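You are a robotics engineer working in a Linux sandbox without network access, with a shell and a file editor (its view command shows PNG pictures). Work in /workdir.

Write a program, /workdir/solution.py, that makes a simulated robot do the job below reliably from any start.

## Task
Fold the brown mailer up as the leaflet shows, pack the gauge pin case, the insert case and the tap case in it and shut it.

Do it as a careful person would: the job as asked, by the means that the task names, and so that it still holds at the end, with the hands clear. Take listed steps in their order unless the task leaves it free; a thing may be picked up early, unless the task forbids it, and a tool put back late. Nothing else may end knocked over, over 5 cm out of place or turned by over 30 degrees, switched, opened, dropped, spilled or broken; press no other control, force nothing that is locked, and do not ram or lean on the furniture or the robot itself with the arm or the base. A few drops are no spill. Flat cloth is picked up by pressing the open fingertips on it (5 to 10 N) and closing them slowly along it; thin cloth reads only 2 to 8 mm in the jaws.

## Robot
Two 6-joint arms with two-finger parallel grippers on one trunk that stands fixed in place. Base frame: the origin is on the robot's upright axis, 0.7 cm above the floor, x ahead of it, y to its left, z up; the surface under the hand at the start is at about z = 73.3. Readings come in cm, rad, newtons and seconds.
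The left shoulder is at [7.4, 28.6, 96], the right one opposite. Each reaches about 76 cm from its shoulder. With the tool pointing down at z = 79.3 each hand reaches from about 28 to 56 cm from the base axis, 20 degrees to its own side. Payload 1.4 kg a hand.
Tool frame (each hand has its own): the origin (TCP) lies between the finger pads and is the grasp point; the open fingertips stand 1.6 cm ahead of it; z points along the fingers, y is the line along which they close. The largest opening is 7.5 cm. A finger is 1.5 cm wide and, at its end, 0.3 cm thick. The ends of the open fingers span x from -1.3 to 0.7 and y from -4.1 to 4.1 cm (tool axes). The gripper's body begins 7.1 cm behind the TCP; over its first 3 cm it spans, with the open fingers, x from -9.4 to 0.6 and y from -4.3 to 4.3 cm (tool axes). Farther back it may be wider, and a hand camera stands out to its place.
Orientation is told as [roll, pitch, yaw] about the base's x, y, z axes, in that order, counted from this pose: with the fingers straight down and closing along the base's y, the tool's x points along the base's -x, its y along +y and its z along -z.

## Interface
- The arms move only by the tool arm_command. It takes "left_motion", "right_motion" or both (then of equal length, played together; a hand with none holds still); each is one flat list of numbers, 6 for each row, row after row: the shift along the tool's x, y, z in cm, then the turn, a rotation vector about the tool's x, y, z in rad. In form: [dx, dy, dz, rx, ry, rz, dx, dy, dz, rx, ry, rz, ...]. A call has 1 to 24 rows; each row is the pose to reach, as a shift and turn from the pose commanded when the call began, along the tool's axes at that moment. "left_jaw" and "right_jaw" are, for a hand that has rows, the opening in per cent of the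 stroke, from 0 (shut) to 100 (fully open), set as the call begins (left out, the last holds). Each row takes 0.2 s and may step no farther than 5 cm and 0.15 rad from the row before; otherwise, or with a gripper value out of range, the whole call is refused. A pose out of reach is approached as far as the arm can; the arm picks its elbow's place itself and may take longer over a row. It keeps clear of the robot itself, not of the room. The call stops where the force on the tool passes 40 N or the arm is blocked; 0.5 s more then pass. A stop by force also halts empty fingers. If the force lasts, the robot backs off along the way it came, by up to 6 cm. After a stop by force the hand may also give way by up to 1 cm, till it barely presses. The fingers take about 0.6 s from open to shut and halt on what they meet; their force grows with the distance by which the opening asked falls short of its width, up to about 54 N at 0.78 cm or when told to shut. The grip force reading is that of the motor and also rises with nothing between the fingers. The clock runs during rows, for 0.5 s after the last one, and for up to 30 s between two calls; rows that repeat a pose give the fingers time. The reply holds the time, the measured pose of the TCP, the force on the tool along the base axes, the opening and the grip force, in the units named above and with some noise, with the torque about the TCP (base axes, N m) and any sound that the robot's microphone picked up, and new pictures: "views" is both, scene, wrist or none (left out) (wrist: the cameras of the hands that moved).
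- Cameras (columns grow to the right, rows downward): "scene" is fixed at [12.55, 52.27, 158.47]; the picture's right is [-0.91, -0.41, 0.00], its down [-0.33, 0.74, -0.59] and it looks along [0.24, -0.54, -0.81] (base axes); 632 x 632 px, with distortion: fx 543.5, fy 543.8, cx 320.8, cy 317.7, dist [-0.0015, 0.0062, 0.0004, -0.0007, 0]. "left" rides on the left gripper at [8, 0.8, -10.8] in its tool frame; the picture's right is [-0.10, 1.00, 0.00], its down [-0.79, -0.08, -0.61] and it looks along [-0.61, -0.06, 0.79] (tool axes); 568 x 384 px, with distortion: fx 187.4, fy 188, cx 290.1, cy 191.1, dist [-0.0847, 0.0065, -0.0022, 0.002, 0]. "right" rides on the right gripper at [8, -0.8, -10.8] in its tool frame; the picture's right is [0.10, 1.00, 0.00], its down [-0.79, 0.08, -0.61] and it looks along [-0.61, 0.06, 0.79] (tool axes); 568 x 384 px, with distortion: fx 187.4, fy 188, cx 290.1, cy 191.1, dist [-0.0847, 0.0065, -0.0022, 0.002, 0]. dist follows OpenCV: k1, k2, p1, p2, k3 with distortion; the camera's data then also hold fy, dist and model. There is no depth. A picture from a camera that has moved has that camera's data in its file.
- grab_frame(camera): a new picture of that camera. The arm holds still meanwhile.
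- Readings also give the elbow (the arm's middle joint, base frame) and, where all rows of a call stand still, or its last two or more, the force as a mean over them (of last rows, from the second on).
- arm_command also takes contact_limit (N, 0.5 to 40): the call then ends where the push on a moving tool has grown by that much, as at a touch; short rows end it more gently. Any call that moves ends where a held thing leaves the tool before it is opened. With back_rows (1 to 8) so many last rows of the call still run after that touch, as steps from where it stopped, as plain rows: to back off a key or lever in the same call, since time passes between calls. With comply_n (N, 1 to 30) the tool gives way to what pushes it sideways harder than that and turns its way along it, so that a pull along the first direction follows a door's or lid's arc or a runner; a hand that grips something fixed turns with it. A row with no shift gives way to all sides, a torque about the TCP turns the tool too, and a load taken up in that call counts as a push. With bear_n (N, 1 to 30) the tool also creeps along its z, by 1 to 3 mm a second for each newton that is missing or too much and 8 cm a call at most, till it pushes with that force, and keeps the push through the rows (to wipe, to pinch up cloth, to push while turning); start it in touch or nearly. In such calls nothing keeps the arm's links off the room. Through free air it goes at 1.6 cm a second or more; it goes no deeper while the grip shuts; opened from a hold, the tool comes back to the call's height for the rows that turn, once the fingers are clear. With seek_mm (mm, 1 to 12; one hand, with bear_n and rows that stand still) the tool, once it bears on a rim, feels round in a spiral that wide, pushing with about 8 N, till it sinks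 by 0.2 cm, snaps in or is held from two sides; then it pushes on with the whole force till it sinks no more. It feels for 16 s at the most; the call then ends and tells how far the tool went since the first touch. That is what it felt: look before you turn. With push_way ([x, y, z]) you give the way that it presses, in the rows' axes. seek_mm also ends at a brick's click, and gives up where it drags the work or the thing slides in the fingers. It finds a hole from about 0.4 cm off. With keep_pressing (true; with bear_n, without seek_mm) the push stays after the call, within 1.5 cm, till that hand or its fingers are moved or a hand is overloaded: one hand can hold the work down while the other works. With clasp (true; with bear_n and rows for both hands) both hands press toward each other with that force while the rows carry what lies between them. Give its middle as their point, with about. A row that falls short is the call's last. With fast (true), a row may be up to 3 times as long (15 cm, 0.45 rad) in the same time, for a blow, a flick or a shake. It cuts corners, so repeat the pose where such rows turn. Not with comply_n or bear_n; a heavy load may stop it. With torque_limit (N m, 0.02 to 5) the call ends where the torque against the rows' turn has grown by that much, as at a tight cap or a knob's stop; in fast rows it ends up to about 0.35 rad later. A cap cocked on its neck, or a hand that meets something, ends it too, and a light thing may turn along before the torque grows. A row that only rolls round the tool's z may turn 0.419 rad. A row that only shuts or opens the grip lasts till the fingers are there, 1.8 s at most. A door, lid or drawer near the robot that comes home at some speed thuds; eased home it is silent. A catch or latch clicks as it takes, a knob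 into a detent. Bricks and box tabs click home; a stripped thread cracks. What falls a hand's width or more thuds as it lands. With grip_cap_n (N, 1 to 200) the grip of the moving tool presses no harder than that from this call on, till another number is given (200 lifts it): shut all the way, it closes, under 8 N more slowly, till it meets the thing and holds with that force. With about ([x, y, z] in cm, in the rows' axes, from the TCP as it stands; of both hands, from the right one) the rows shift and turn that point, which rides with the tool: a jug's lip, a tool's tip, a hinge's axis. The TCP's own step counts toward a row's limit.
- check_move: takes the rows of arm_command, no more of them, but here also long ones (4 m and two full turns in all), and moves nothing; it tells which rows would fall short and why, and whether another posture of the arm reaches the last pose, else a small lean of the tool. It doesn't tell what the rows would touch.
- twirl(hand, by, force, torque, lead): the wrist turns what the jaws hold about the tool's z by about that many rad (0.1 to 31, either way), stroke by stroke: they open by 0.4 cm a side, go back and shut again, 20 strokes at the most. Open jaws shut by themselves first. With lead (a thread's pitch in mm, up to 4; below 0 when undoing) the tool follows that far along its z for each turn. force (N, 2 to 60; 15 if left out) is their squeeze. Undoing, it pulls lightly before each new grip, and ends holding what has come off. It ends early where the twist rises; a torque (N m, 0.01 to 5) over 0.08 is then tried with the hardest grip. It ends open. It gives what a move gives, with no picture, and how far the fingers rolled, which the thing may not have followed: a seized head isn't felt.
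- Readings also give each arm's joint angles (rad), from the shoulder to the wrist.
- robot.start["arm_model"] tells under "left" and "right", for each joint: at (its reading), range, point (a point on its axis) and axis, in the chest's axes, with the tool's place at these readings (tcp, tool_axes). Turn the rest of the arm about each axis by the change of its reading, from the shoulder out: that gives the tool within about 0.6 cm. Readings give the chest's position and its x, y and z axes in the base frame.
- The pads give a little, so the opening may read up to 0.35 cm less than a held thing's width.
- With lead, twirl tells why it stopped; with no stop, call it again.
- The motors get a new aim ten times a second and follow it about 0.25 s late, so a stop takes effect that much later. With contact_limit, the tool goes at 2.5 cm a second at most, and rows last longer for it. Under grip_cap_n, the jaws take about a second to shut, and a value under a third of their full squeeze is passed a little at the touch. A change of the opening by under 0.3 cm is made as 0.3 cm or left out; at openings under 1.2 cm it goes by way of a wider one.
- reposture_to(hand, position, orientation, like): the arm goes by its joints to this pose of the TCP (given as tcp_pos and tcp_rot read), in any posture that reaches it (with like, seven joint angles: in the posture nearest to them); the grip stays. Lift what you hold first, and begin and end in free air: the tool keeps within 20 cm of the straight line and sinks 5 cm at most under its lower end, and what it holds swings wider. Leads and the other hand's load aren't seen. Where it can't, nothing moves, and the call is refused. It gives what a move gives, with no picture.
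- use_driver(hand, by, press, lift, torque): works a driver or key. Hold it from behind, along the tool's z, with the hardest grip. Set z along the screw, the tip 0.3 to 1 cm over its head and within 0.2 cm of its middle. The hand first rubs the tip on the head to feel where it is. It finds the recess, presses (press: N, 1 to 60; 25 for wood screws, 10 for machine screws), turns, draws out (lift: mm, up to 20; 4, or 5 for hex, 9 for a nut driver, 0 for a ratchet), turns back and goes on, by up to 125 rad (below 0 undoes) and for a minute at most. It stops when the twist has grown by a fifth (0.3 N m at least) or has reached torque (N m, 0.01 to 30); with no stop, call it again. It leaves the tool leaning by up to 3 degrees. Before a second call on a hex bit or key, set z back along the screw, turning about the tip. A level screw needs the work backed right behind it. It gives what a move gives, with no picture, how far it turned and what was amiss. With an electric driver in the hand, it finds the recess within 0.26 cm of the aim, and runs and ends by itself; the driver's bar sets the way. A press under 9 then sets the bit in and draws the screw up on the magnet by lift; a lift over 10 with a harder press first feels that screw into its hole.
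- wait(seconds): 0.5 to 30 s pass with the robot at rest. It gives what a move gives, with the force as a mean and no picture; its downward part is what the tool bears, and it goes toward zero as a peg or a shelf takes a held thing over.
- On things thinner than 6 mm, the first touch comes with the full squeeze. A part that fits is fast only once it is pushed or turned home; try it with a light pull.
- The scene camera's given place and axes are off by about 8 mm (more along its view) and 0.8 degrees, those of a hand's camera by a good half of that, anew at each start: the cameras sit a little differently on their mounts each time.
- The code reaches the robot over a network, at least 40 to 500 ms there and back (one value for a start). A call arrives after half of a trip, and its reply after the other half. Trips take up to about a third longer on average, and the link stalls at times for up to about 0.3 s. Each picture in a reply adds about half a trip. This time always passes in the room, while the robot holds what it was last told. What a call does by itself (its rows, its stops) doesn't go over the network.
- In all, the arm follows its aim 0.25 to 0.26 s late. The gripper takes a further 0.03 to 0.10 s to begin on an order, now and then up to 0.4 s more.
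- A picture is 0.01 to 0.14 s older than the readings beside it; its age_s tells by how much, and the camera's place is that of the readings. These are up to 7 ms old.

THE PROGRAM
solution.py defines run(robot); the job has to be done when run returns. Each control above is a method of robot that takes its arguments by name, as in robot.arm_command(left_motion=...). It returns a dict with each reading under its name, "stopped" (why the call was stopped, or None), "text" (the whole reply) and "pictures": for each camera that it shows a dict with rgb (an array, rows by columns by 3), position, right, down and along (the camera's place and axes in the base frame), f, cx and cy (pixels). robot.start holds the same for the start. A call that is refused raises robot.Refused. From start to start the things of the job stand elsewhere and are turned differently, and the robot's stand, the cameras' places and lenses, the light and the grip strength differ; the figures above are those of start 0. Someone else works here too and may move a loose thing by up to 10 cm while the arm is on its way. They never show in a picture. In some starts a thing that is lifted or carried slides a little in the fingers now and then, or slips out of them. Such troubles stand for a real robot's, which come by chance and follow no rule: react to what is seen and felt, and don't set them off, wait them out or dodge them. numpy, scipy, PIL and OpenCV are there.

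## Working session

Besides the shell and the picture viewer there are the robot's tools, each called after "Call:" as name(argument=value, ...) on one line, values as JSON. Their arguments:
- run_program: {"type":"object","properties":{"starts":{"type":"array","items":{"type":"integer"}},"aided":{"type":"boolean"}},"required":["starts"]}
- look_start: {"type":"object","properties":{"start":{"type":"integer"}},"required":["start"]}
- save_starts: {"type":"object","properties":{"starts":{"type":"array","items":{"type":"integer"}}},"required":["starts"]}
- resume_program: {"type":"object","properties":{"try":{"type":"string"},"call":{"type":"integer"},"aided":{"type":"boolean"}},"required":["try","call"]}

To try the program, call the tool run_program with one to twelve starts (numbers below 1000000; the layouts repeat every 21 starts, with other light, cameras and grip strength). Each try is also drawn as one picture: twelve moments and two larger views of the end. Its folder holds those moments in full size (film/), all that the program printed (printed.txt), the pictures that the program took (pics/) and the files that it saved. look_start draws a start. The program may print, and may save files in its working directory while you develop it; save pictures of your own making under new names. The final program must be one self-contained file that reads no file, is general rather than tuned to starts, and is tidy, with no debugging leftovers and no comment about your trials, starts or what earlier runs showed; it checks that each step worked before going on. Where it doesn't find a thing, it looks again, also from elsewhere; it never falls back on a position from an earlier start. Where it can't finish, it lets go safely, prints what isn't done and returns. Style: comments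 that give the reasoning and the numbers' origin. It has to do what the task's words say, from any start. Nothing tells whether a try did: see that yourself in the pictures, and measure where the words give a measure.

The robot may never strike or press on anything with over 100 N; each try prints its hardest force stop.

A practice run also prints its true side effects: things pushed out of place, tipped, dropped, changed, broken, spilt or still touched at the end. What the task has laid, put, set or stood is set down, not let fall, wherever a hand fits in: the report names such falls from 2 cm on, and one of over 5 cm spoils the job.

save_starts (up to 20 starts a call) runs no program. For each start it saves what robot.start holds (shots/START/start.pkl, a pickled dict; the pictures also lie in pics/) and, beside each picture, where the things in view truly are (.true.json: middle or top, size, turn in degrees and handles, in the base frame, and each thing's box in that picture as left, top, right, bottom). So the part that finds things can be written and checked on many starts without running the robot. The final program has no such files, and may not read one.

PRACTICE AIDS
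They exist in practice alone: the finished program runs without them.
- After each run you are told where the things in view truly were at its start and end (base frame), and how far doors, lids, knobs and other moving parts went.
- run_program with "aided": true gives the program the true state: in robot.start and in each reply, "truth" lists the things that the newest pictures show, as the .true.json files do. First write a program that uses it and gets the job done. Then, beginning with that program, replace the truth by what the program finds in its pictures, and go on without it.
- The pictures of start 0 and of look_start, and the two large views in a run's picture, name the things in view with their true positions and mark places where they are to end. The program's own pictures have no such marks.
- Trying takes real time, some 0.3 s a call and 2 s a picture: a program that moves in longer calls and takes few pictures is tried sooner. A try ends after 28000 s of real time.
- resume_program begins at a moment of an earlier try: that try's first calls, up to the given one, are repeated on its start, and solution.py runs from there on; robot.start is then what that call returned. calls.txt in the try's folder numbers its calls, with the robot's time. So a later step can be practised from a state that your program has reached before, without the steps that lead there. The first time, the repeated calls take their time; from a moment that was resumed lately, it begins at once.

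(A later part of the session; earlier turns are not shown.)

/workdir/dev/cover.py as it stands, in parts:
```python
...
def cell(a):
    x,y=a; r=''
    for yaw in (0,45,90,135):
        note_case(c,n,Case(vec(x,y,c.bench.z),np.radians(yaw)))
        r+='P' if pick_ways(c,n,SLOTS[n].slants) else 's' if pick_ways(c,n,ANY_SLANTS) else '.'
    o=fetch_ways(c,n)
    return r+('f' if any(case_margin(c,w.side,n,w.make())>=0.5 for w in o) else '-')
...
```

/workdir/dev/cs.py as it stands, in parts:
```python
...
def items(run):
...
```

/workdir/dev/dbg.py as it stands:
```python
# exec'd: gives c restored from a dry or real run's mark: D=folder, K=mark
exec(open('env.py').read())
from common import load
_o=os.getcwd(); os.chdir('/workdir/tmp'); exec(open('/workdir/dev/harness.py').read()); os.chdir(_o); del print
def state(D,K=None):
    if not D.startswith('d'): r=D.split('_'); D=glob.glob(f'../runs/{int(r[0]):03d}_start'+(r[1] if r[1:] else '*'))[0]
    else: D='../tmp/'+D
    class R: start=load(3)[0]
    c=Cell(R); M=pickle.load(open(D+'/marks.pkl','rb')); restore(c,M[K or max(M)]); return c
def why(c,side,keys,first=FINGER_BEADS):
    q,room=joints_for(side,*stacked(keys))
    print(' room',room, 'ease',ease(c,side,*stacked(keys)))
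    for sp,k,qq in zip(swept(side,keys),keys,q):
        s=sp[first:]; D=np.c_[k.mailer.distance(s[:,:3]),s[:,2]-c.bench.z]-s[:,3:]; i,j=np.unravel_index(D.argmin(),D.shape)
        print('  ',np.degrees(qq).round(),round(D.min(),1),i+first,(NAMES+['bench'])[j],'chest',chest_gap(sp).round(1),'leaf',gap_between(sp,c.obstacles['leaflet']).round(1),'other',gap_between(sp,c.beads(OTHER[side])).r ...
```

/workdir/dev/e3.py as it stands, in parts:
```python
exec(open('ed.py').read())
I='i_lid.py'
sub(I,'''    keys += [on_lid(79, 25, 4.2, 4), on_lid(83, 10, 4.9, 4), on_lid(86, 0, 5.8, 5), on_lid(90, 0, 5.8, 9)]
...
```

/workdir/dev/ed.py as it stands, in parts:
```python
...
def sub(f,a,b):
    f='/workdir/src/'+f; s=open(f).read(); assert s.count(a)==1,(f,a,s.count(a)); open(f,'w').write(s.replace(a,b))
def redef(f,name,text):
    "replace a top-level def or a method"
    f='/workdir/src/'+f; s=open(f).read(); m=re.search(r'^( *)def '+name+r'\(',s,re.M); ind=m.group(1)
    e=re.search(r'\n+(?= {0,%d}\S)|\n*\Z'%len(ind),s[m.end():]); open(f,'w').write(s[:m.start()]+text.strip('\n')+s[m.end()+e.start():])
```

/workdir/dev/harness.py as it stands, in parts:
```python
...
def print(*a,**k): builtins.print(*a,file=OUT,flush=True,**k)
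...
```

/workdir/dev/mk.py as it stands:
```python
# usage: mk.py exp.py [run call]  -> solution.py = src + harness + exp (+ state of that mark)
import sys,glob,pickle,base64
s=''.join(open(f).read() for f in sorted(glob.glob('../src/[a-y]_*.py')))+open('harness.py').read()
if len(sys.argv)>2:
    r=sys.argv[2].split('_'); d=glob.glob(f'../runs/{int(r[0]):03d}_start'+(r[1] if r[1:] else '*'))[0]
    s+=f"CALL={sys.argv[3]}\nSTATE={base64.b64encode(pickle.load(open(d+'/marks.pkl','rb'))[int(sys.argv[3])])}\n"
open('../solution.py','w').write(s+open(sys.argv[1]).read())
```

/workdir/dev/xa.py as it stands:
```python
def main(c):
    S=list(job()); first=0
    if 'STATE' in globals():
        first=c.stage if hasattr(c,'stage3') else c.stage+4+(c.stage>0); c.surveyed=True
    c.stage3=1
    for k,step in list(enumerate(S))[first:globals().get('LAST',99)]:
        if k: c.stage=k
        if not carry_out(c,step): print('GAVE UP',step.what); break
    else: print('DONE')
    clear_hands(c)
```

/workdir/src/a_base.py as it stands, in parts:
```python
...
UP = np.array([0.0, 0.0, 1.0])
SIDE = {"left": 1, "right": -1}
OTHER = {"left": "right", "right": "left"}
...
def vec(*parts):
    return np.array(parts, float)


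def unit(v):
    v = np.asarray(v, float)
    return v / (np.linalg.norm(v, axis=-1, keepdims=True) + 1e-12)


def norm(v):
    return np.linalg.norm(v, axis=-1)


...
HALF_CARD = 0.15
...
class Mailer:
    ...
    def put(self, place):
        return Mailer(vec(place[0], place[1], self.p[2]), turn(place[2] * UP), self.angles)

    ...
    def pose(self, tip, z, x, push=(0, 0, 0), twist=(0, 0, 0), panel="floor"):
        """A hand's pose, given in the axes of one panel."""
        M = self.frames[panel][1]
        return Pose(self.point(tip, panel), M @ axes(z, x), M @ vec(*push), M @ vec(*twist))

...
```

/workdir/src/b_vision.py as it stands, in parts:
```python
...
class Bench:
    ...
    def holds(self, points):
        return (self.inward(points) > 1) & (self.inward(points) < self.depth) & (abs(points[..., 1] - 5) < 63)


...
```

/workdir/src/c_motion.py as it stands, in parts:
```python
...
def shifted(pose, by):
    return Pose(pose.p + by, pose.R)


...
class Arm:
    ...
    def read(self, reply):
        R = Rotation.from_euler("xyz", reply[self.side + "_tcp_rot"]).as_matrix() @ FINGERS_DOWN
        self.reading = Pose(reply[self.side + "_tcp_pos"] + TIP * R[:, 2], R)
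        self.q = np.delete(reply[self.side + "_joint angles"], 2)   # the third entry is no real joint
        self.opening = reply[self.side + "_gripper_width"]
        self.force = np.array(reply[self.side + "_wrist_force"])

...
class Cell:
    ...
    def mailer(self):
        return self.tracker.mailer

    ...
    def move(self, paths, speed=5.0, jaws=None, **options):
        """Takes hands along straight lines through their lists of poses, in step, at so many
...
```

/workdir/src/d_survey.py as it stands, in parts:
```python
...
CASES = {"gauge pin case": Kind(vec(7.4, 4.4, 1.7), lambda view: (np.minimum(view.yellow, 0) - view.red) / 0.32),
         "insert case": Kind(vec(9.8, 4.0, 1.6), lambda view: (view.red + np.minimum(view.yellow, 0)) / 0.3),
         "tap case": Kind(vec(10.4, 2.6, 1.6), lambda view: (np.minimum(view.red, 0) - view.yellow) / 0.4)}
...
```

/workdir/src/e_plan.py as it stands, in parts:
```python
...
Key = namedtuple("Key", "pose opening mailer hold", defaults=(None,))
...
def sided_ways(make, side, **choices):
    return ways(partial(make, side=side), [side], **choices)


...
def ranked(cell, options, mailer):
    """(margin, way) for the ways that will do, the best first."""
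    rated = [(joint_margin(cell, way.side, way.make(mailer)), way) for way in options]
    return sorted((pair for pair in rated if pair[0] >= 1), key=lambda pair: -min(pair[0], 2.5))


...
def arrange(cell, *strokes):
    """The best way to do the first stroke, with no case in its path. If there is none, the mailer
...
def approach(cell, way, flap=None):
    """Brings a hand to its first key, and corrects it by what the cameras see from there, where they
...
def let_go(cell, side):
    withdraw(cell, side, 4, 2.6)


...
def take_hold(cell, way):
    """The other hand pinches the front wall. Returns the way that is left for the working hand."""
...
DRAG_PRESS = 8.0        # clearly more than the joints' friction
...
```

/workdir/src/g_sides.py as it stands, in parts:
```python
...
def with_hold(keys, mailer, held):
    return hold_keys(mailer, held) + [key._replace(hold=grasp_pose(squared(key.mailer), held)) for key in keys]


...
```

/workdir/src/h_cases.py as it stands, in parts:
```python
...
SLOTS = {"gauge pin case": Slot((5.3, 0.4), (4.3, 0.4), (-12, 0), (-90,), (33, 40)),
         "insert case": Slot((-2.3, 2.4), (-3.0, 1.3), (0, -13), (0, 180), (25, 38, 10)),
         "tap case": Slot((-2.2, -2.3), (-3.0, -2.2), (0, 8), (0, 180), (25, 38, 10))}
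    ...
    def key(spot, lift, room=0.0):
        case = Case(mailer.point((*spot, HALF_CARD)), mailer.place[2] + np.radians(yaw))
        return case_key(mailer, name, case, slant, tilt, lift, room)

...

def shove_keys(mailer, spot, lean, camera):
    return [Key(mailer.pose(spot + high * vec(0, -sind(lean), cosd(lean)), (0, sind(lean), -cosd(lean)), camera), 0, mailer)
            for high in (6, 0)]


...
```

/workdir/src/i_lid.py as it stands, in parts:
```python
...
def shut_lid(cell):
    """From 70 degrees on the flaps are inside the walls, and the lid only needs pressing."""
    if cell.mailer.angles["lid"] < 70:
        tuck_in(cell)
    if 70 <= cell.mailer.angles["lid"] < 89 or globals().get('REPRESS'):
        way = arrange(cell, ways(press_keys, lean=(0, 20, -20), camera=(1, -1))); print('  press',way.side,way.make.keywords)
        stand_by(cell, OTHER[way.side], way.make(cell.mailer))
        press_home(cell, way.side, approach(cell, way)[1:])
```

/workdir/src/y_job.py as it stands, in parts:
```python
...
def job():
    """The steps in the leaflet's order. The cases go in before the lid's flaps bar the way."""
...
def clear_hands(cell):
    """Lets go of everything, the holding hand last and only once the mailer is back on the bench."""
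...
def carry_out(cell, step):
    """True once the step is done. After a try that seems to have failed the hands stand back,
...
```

```bash
cd /workdir/dev; cp -r ../src ../bak/src065; grep -n "CASES *=" -A5 ../src/*.py | head -12; cat ed.py; cat > e1.py <<'EOF'
exec(open('ed.py').read())
sub('i_lid.py', " or globals().get('REPRESS')", "")
redef('h_cases.py','shove_keys','''def shove_keys(mailer, side, spot, fingers, camera, held):
    mirror = vec(SIDE[side], 1, 1)
    poses = [mailer.pose(spot - back * unit(fingers * mirror), fingers * mirror, camera * mirror) for back in (6, 0)]
    return with_hold([Key(pose, 0, mailer) for pose in poses], mailer, held)
''')
EOF
python3 e1.py; grep -n "def shove_keys" -A32 ../src/h_cases.py; grep -n "def pose" -A8 ../src/a_base.py; grep -n "^def axes" -A8 ../src/a_base.py
```

```text
../src/d_survey.py:76:CASES = {"gauge pin case": Kind(vec(7.4, 4.4, 1.7), lambda view: (np.minimum(view.yellow, 0) - view.red) / 0.32),
../src/d_survey.py-77-         "insert case": Kind(vec(9.8, 4.0, 1.6), lambda view: (view.red + np.minimum(view.yellow, 0)) / 0.3),
../src/d_survey.py-78-         "tap case": Kind(vec(10.4, 2.6, 1.6), lambda view: (np.minimum(view.red, 0) - view.yellow) / 0.4)}
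../src/d_survey.py-79-Case = namedtuple("Case", "p yaw")   # p is the middle of its underside
../src/d_survey.py-80-# How much each pixel looks like the case or its label, is open to view, and looks like another case.
../src/d_survey.py-81-Sighting = namedtuple("Sighting", "view paint open_to others")
import re
def sub(f,a,b):
    f='/workdir/src/'+f; s=open(f).read(); assert s.count(a)==1,(f,a,s.count(a)); open(f,'w').write(s.replace(a,b))
def redef(f,name,text):
    "replace a top-level def or a method"
    f='/workdir/src/'+f; s=open(f).read(); m=re.search(r'^( *)def '+name+r'\(',s,re.M); ind=m.group(1)
    e=re.search(r'\n+(?= {0,%d}\S)|\n*\Z'%len(ind),s[m.end():]); open(f,'w').write(s[:m.start()]+text.strip('\n')+s[m.end()+e.start():])
224:def shove_keys(mailer, side, spot, fingers, camera, held):
225-    mirror = vec(SIDE[side], 1, 1)
226-    poses = [mailer.pose(spot - back * unit(fingers * mirror), fingers * mirror, camera * mirror) for back in (6, 0)]
227-    return with_hold([Key(pose, 0, mailer) for pose in poses], mailer, held)
228-
229-
230-def shove(cell, name):
231-    """A fingertip on top of a case slides it to its slot. The arm is too soft to do that by distance,
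232-    so it pulls harder and harder till it reads that it is there."""
233-    case = cell.inside[name]
234-    spot = vec(*case.p[:2], HALF_CARD + CASES[name].size[2])
235-    way = arrange(cell, ways(partial(shove_keys, spot=spot), lean=(15, 30, 0), camera=((1, 0, 0), (-1, 0, 0), (0, -1, 0)))); print('  shove',name,way.side,way.make.keywords)
236-    side = way.side
237-    stand_by(cell, OTHER[side], way.make(cell.mailer))
238-    above, on = (key.pose for key in approach(cell, way))
239-    by, press = cell.mailer.R @ vec(*(SLOTS[name].middle - case.p[:2]), 0), -0.8 * DRAG_PRESS * UP
240-    cell.move({side: [on, on._replace(push=press)]})
241-    start = cell.pose(side).p
242-    for pull in np.arange(3, 14, 0.4):
243-        cell.move({side: [on._replace(push=pull * unit(by) + press)]})
244-        went = cell.pose(side).p - start
245-        if went @ unit(by) > norm(by):
246-            break
247-    hand(cell,side,f'pull {pull}') #dbg
248-    cell.move({side: [Pose(on.p + went, on.R, press), shifted(on, went), shifted(above, went)]})
249-
250-
251-def tidy(cell):
252-    """Sees to it that no case lies where a wing or the tuck flap goes. True if one had to be moved."""
253-    inspect(cell)
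254-    for name, case in cell.inside.items():
255-        reach = abs(turn(case.yaw * UP)) @ CASES[name].size / 2
256-        if abs(case.p[0]) + reach[0] > 8.15 or reach[1] - case.p[1] > 4.6:   # 0.4 short of their inner faces
275:    def pose(self, tip, z, x, push=(0, 0, 0), twist=(0, 0, 0), panel="floor"):
276-        """A hand's pose, given in the axes of one panel."""
277-        M = self.frames[panel][1]
278-        return Pose(self.point(tip, panel), M @ axes(z, x), M @ vec(*push), M @ vec(*twist))
279-
280-    def distance(self, points):
281-        """From each point to each panel."""
282-        local = np.einsum("...nj,njk->...nk", points[..., None, :] - self.origins, self.axes)
283-        x, y = np.moveaxis(np.clip(local[..., :2] * 10 + 300.5, 0, 599).astype(int), -1, 0)
63:def axes(z, x):
64-    """Axes with the given z, and x as near to the given one as may be."""
65-    z = unit(z)
66-    x = unit(np.asarray(x, float) - z * np.dot(x, z))
67-    return np.c_[x, np.cross(z, x), z]
68-
69-
70-# ------------------------------------------------------------------ the arms
71-
```

```bash
cd /workdir/dev; cat > e1.py <<'EOF'
exec(open('ed.py').read())
redef('h_cases.py','shove','''def shove_ways(cell, name):
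    """The fingertip comes down toward the case's near end, and clear of the lid."""
    case, (length, width, height) = cell.inside[name], CASES[name].size
    side = "left" if SLOTS[name].middle[0] < 0 else "right"
    spot = vec(case.p[0] - 1.3 * SIDE[side] * abs(np.cos(case.yaw)), case.p[1] - np.clip(case.p[1] - 1.4, 0, 1), HALF_CARD + height)
    stances = (((0.58, 0.58, -1), (1, 0, 0)), ((0.58, 0.58, -1), (-1, 0, 0)), ((0.47, 0.7, -1), (0, -1, 0)), ((0.84, 0.7, -1), (1, -1, 0)))
    return [way for fingers, camera in stances
            for way in sided_ways(partial(shove_keys, spot=spot, fingers=fingers, camera=camera), side, held=holds(side))]


def shove(cell, name):
    """A fingertip on top of a case slides it to its slot, while the other hand holds the mailer. The arm
    is too soft to do that by distance, so it pulls harder and harder till it reads that it is there."""
    way = arrange(cell, shove_ways(cell, name)); print('  shove',name,way.side,way.make.keywords)
    side = way.side
    above, on = (key.pose for key in approach(cell, take_hold(cell, way)))
    by, press = cell.mailer.R @ vec(*(SLOTS[name].middle - cell.inside[name].p[:2]), 0), -0.8 * DRAG_PRESS * UP
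    cell.move({side: [on, on._replace(push=press)]})
    start = cell.pose(side).p - cell.pose(OTHER[side]).p
    for pull in np.arange(3, 14, 0.4):
        cell.move({side: [on._replace(push=pull * unit(by) + press)]})
        went = cell.pose(side).p - cell.pose(OTHER[side]).p - start; print('  pull',round(pull,1),went.round(2),(cell.pose(side).p-on.p).round(2))
        if went @ unit(by) > norm(by):
            break
    there = shifted(on, (cell.pose(side).p - on.p) * [1, 1, 0])
    cell.move({side: [there._replace(push=press), there, shifted(there, above.p - on.p)]})
    let_go(cell, OTHER[side])
''')
EOF
python3 e1.py; python3 mk.py xa.py; cat > shv.py <<'EOF'
exec(open('dbg.py').read())
c=state('65_124',827)
import collections,time
print({k:(v.p.round(1),round(v.yaw,2)) for k,v in c.inside.items()})
for name,xy in (('tap case',(-3.3,-2.3)),('tap case',(-2.3,-3.4)),('insert case',(-3.6,2.4)),('insert case',(-3.6,2.9)),('gauge pin case',(6.2,0.4)),('gauge pin case',(5.3,-1.1))):
    c.inside[name]=c.inside[name]._replace(p=vec(*xy,0.15))
    O=shove_ways(c,name)
    cnt=collections.Counter(); ok=[]
    for pl in [(x,y,a) for x in (36,42,48) for y in (-12,0,12) for a in (-130,-90,-50)]:
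        r=ranked(c,O,c.mailer.put(vec(pl[0],pl[1],np.radians(pl[2]))))
        if any(m>1.3 for m,w in r): ok.append(pl)
        cnt.update({(w.make.keywords['fingers'][:2],w.make.keywords['camera'][:2],w.make.keywords['held'].slant) for m,w in r if m>1.3})
    print(name,xy,len(ok),cnt.most_common(9))
EOF
python3 shv.py
```

```text
{'gauge pin case': (array([5.6, 0.6, 0.2]), np.float64(1.59)), 'insert case': (array([-1.8,  2.4,  0.2]), np.float64(3.14)), 'tap case': (array([-3.1, -2.2,  0.1]), np.float64(3.17))}
tap case (-3.3, -2.3) 15 [(((0.47, 0.7), (0, -1), 60), 14), (((0.47, 0.7), (0, -1), 45), 13), (((0.84, 0.7), (1, -1), 60), 12), (((0.84, 0.7), (1, -1), 45), 12), (((0.58, 0.58), (1, 0), 45), 10), (((0.47, 0.7), (0, -1), 110), 2), (((0.84, 0.7), (1, -1), 110), 2)]
tap case (-2.3, -3.4) 12 [(((0.84, 0.7), (1, -1), 60), 12), (((0.84, 0.7), (1, -1), 45), 12), (((0.47, 0.7), (0, -1), 45), 12), (((0.58, 0.58), (1, 0), 45), 8), (((0.84, 0.7), (1, -1), 110), 2)]
insert case (-3.6, 2.4) 15 [(((0.84, 0.7), (1, -1), 60), 14), (((0.84, 0.7), (1, -1), 45), 14), (((0.58, 0.58), (1, 0), 45), 10), (((0.84, 0.7), (1, -1), 110), 3)]
insert case (-3.6, 2.9) 14 [(((0.84, 0.7), (1, -1), 60), 14), (((0.84, 0.7), (1, -1), 45), 14), (((0.84, 0.7), (1, -1), 110), 3)]
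gauge pin case (6.2, 0.4) 16 [(((0.84, 0.7), (1, -1), 60), 14), (((0.84, 0.7), (1, -1), 45), 14), (((0.58, 0.58), (-1, 0), 45), 12), (((0.58, 0.58), (1, 0), 45), 11), (((0.84, 0.7), (1, -1), 110), 3)]
gauge pin case (5.3, -1.1) 13 [(((0.84, 0.7), (1, -1), 60), 12), (((0.84, 0.7), (1, -1), 45), 12), (((0.58, 0.58), (1, 0), 45), 10), (((0.84, 0.7), (1, -1), 110), 2)]
```

```bash
cd /workdir/dev; cat > e1.py <<'EOF'
exec(open('ed.py').read())
redef('h_cases.py','shove_keys','''def shove_keys(mailer, side, spot, veer, held):
    """The hand leans out to its own side and to the front, clear of the other hand and of the lid."""
    s = SIDE[side]
    fingers = unit((s * (0.58 + 0.26 * veer), 0.58 + 0.12 * veer, -1))
    return with_hold([Key(mailer.pose(spot - back * fingers, fingers, (s, -veer, 0)), 0, mailer) for back in (6, 0)], mailer, held)
''')
redef('h_cases.py','shove_ways','''def shove_ways(name, case):
    side = "left" if case.p[0] < 0 else "right"
    spot = vec(case.p[0] - 1.3 * SIDE[side] * abs(np.cos(case.yaw)), case.p[1] - np.clip(case.p[1] - 1.4, 0, 1),
               HALF_CARD + CASES[name].size[2])
    return sided_ways(partial(shove_keys, spot=spot), side, veer=(0, 1), held=holds(side))
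''')
sub('h_cases.py','shove_ways(cell, name))','shove_ways(name, cell.inside[name]))')
EOF
python3 e1.py
cat > xt.py <<'EOF'
def main(c):
    true=dict(SLOTS)
    for n,m in (('tap case',(-3.4,-2.3)),('insert case',(-3.6,2.4)),('gauge pin case',(6.2,0.4))):
        SLOTS[n]=SLOTS[n]._replace(middle=m)
    S=list(job())
    c.stage3=1
    for k,step in list(enumerate(S)):
        if k: c.stage=k
        if 'wing' in step.what: SLOTS.update(true)
        if not carry_out(c,step): print('GAVE UP',step.what); break
    else: print('DONE')
    clear_hands(c)
EOF
python3 mk.py xt.py; cat dryall.sh; sh dryall.sh 0 2>&1 | tail -30
```

```text
# dry-runs the given layouts, two at a time
cd /workdir/dev; for i in "$@"; do echo $i; done | xargs -P2 -I{} sh -c 'OMP_NUM_THREADS=1 OPENBLAS_NUM_THREADS=1 timeout 120 python3 dry.py {} > ../tmp/err{}.txt 2>&1'
for i in "$@"; do echo "$i: drags $(grep -c '^  drag' ../tmp/d$i/out.txt) carries $(grep -c '^  carry' ../tmp/d$i/out.txt) picks $(grep -c '^  pick' ../tmp/d$i/out.txt) $(grep edge ../tmp/d$i/out.txt) $(tail -2 ../tmp/d$i/out.txt | tr '\n' ' ')"; grep -B1 TROUBLE ../tmp/d$i/out.txt | grep -v '^--' | paste - - | uniq -c | cut -c1-220; cat ../tmp/err$i.txt | tail -3; done
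0: drags 1 carries 7 picks 4   edge 22.5 0.0 leaflet 69.0 DONE == MARK 728 end t 1426.599999999996 cpu 33 
      1 shut the lid: the lid's flaps would not go in	TROUBLE 10 ['carry_out', 'shut_lid', 'tuck_in']
```

Call:
run_program(starts=[124,145,130], aided=true)

```text
start 124: the program ran to its end; ended at 2713 s after 1494 calls; force stops 0; side effects: none; picture: runs/066_start124/film.png
truly, at the start (base frame, cm): brown mailer middle [54.4, 13.4, 74.1], turned 79.0 degrees; gauge pin case middle [74.8, -13.5, 74.8], turned 152.0 degrees; brown mailer inside top [54.1, 13.5, 74.3], turned 79.0 degrees; insert case middle [68.8, 40.6, 74.8], turned -118.0 degrees; tap case middle [49.3, -22.0, 74.8], turned 66.0 degrees; brown mailer tuck flap middle [30.7, 18.1, 74.1], turned to -0.0 degrees (shut 90.0, open 0.0); brown mailer lid middle [38.3, 16.6, 74.1], turned to -0.0 degrees (shut 90.0, open 0.0); brown mailer right lid wing middle [40.3, 27.2, 74.1], turned to 0.0 degrees (shut 90.0, open 0.0); brown mailer back wall middle [46.3, 15.0, 74.1], turned to -0.0 degrees (shut 90.0, open 0.0); brown mailer left lid wing middle [36.2, 6.0, 74.1], turned to 0.0 degrees (shut 90.0, open 0.0); brown mailer right back ear middle [48.7, 26.6, 74.1], turned to 0.0 degrees (shut 90.0, open 0.0); brown mailer left back ear middle [44.1, 3.3, 74.1], turned to 0.0 degrees (shut 90.0, open 0.0); brown mailer right outer wall middle [56.9, 25.9, 74.1], turned to -0.0 degrees (shut 90.0, open 0.0); brown mailer right wall top middle [57.5, 29.1, 74.1], turned to 0.0 degrees (shut 90.0, open 0.0); brown mailer right inner wall middle [58.2, 32.2, 74.1], turned to 0.0 degrees (shut 90.0, open 0.0); brown mailer left outer wall middle [52.0, 0.9, 74.1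], turned to -0.0 degrees (shut 90.0, open 0.0)
truly, at the end (base frame, cm): brown mailer middle [48.0, -8.1, 74.1], turned -150.0 degrees; brown mailer right wall top middle [39.8, -12.9, 79.9], turned to 93.3 degrees (shut 90.0, open 0.0); brown mailer right lid wing middle [40.6, -12.4, 78.4], turned to 94.2 degrees (shut 90.0, open 0.0); brown mailer right outer wall middle [39.5, -13.1, 77.0], turned to 89.5 degrees (shut 90.0, open 0.0); brown mailer lid middle [48.1, -8.3, 80.5], turned to 83.9 degrees (shut 90.0, open 0.0); brown mailer tuck flap middle [45.5, -3.7, 78.6], turned to 94.4 degrees (shut 90.0, open 0.0); brown mailer back wall middle [50.7, -12.8, 77.0], turned to 89.1 degrees (shut 90.0, open 0.0); brown mailer front wall middle [45.2, -3.4, 77.0], turned to 89.2 degrees (shut 90.0, open 0.0); brown mailer left wall top middle [56.2, -3.2, 79.9], turned to 87.8 degrees (shut 90.0, open 0.0); brown mailer left lid wing middle [55.4, -3.7, 78.4], turned to 92.5 degrees (shut 90.0, open 0.0); brown mailer left outer wall middle [56.5, -3.1, 77.0], turned to 89.5 degrees (shut 90.0, open 0.0)
truly, parts that move: brown mailer tuck flap turns from 90 (shut) to 0 (open) degrees: -0 at the start, -14.2 to 118 on the way, 94.4 at the end; brown mailer lid turns from 90 (shut) to 0 (open) degrees: -0 at the start, -37.6 to 84.6 on the way, 83.9 at the end; brown mailer right lid wing turns from 90 (shut) to 0 (open) degrees: 0 at the start, -17 to 157.3 on the way, 94.2 at the end; brown mailer back wall turns from 90 (shut) to 0 (open) degrees: -0 at the start, -0.2 to 147.9 on the way, 89.1 at the end; brown mailer left lid wing turns from 90 (shut) to 0 (open) degrees: 0 at the start, 0 to 157.3 on the way, 92.5 at the end; brown mailer right back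 ear turns from 90 (shut) to 0 (open) degrees: 0 at the start, -27 to 148.8 on the way, 89.5 at the end; brown mailer left back ear turns from 90 (shut) to 0 (open) degrees: 0 at the start, -27.8 to 144.9 on the way, 89.5 at the end; brown mailer right outer wall turns from 90 (shut) to 0 (open) degrees: -0 at the start, -0 to 90.5 on the way, 89.5 at the end

start 145: the program ran to its end; ended at 2752 s after 1793 calls; force stops 0; side effects: none; picture: runs/066_start145/film.png
truly, at the start (base frame, cm): brown mailer middle [54.4, 13.4, 74.0], turned 79.0 degrees; gauge pin case middle [74.8, -13.5, 74.7], turned 152.0 degrees; brown mailer inside top [54.1, 13.5, 74.1], turned 79.0 degrees; insert case middle [68.8, 40.6, 74.6], turned -118.0 degrees; tap case middle [49.3, -22.0, 74.6], turned 66.0 degrees; brown mailer tuck flap middle [30.7, 18.1, 74.0], turned to -0.0 degrees (shut 90.0, open 0.0); brown mailer lid middle [38.3, 16.6, 74.0], turned to -0.0 degrees (shut 90.0, open 0.0); brown mailer left lid wing middle [36.2, 6.0, 74.0], turned to 0.0 degrees (shut 90.0, open 0.0); brown mailer right lid wing middle [40.3, 27.2, 74.0], turned to 0.0 degrees (shut 90.0, open 0.0); brown mailer back wall middle [46.3, 15.0, 74.0], turned to -0.0 degrees (shut 90.0, open 0.0); brown mailer left back ear middle [44.1, 3.3, 74.0], turned to 0.0 degrees (shut 90.0, open 0.0); brown mailer right back ear middle [48.7, 26.6, 74.0], turned to 0.0 degrees (shut 90.0, open 0.0); brown mailer left outer wall middle [52.0, 0.9, 74.0], turned to -0.0 degrees (shut 90.0, open 0.0); brown mailer right outer wall middle [56.9, 25.9, 74.0], turned to -0.0 degrees (shut 90.0, open 0.0); brown mailer left wall top middle [51.3, -2.3, 74.0], turned to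 0.0 degrees (shut 90.0, open 0.0); brown mailer right wall top middle [57.5, 29.1, 74.0], turned to 0.0 degrees (shut 90.0, open 0.0)
truly, at the end (base frame, cm): brown mailer middle [48.2, -16.0, 74.0], turned -150.0 degrees; insert case middle [52.5, -16.5, 74.9], turned 27.0 degrees; brown mailer right wall top middle [40.0, -20.8, 79.8], turned to 86.6 degrees (shut 90.0, open 0.0); brown mailer right lid wing middle [40.8, -20.2, 78.2], turned to 93.8 degrees (shut 90.0, open 0.0); brown mailer right outer wall middle [39.7, -20.9, 76.9], turned to 89.5 degrees (shut 90.0, open 0.0); brown mailer lid middle [48.4, -16.2, 80.3], turned to 84.7 degrees (shut 90.0, open 0.0); brown mailer tuck flap middle [45.8, -11.7, 78.3], turned to 94.2 degrees (shut 90.0, open 0.0); brown mailer front wall middle [45.6, -11.4, 76.9], turned to 90.0 degrees (shut 90.0, open 0.0); brown mailer back wall middle [50.9, -20.8, 76.9], turned to 89.5 degrees (shut 90.0, open 0.0); brown mailer left lid wing middle [55.3, -12.0, 78.3], turned to 105.5 degrees (shut 90.0, open 0.0); brown mailer left wall top middle [56.5, -11.3, 79.8], turned to 93.3 degrees (shut 90.0, open 0.0); brown mailer left outer wall middle [56.8, -11.2, 76.9], turned to 89.5 degrees (shut 90.0, open 0.0)
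truly, parts that move: brown mailer tuck flap turns from 90 (shut) to 0 (open) degrees: -0 at the start, -14.7 to 121.2 on the way, 94.2 at the end; brown mailer lid turns from 90 (shut) to 0 (open) degrees: -0 at the start, -26.7 to 84.9 on the way, 84.7 at the end; brown mailer left lid wing turns from 90 (shut) to 0 (open) degrees: 0 at the start, 0 to 158.2 on the way, 105.5 at the end; brown mailer right lid wing turns from 90 (shut) to 0 (open) degrees: 0 at the start, -17.1 to 156.7 on the way, 93.8 at the end; brown mailer back wall turns from 90 (shut) to 0 (open) degrees: -0 at the start, -1 to 148 on the way, 89.5 at the end; brown mailer left back ear turns from 90 (shut) to 0 (open) degrees: 0 at the start, -27.8 to 147 on the way, 89.5 at the end; brown mailer right back ear turns from 90 (shut) to 0 (open) degrees: 0 at the start, -27.5 to 149.9 on the way, 89.5 at the end; brown mailer left outer wall turns from 90 (shut) to 0 (open) degrees: -0 at the start, -0 to 90.5 on the way, 89.5 at the end

start 130: the program ran to its end; ended at 1949 s after 1134 calls; force stops 0; side effects: none; picture: runs/066_start130/film.png
truly, at the start (base frame, cm): brown mailer middle [27.7, -5.7, 73.2], turned -96.0 degrees; gauge pin case middle [47.8, -45.3, 73.9], turned 22.0 degrees; brown mailer inside top [28.1, -5.8, 73.4], turned -96.0 degrees; insert case middle [49.3, 24.4, 73.9], turned -136.0 degrees; tap case middle [29.8, -37.5, 73.9], turned -122.0 degrees; brown mailer left outer wall middle [29.1, 7.0, 73.2], turned to -0.0 degrees (shut 90.0, open 0.0); brown mailer left wall top middle [29.5, 10.2, 73.2], turned to 0.0 degrees (shut 90.0, open 0.0); brown mailer left front ear middle [20.9, 7.0, 73.2], turned to -0.0 degrees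 (shut 90.0, open 0.0); brown mailer left back ear middle [37.2, 5.2, 73.2], turned to 0.0 degrees (shut 90.0, open 0.0); brown mailer left inner wall middle [29.8, 13.3, 73.2], turned to 0.0 degrees (shut 90.0, open 0.0); brown mailer front wall middle [19.5, -4.8, 73.2], turned to -0.0 degrees (shut 90.0, open 0.0); brown mailer back wall middle [36.0, -6.6, 73.2], turned to -0.0 degrees (shut 90.0, open 0.0); brown mailer right inner wall middle [25.7, -24.8, 73.2], turned to 0.0 degrees (shut 90.0, open 0.0); brown mailer right wall top middle [26.0, -21.6, 73.2], turned to 0.0 degrees (shut 90.0, open 0.0); brown mailer right back ear middle [34.6, -18.4, 73.2], turned to 0.0 degrees (shut 90.0, open 0.0); brown mailer left lid wing middle [45.3, 3.2, 73.2], turned to 0.0 degrees (shut 90.0, open 0.0)
truly, at the end (base frame, cm): brown mailer left wall top middle [35.2, 13.1, 79.0], turned to 93.4 degrees (shut 90.0, open 0.0); brown mailer left lid wing middle [35.5, 12.2, 77.6], turned to 94.2 degrees (shut 90.0, open 0.0); brown mailer left outer wall middle [35.1, 13.4, 76.1], turned to 89.5 degrees (shut 90.0, open 0.0); brown mailer lid middle [39.3, 4.5, 79.7], turned to 82.7 degrees (shut 90.0, open 0.0); brown mailer tuck flap middle [34.5, 2.4, 77.8], turned to 95.5 degrees (shut 90.0, open 0.0); brown mailer back wall middle [44.0, 6.6, 76.1], turned to 89.8 degrees (shut 90.0, open 0.0); brown mailer right wall top middle [42.9, -4.3, 79.0], turned to 93.2 degrees (shut 90.0, open 0.0); brown mailer front wall middle [34.1, 2.2, 76.1], turned to 89.2 degrees (shut 90.0, open 0.0); brown mailer right lid wing middle [42.4, -3.5, 77.6], turned to 93.3 degrees (shut 90.0, open 0.0); brown mailer right outer wall middle [43.1, -4.6, 76.1], turned to 89.5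 degrees (shut 90.0, open 0.0)
truly, parts that move: brown mailer left outer wall turns from 90 (shut) to 0 (open) degrees: -0 at the start, -0 to 90.5 on the way, 89.5 at the end; brown mailer left wall top turns from 90 (shut) to 0 (open) degrees: 0 at the start, -0.1 to 99.2 on the way, 93.4 at the end; brown mailer left front ear turns from 90 (shut) to 0 (open) degrees: -0 at the start, -44.9 to 154.5 on the way, 89.5 at the end; brown mailer left back ear turns from 90 (shut) to 0 (open) degrees: 0 at the start, -34.8 to 148.5 on the way, 89.5 at the end; brown mailer left inner wall turns from 90 (shut) to 0 (open) degrees: 0 at the start, 0 to 94.1 on the way, 85.9 at the end; brown mailer front wall turns from 90 (shut) to 0 (open) degrees: -0 at the start, -0 to 152.5 on the way, 89.2 at the end; brown mailer back wall turns from 90 (shut) to 0 (open) degrees: -0 at the start, -0 to 149.7 on the way, 89.8 at the end; brown mailer right inner wall turns from 90 (shut) to 0 (open) degrees: 0 at the start, 0 to 94.5 on the way, 86 at the end
```

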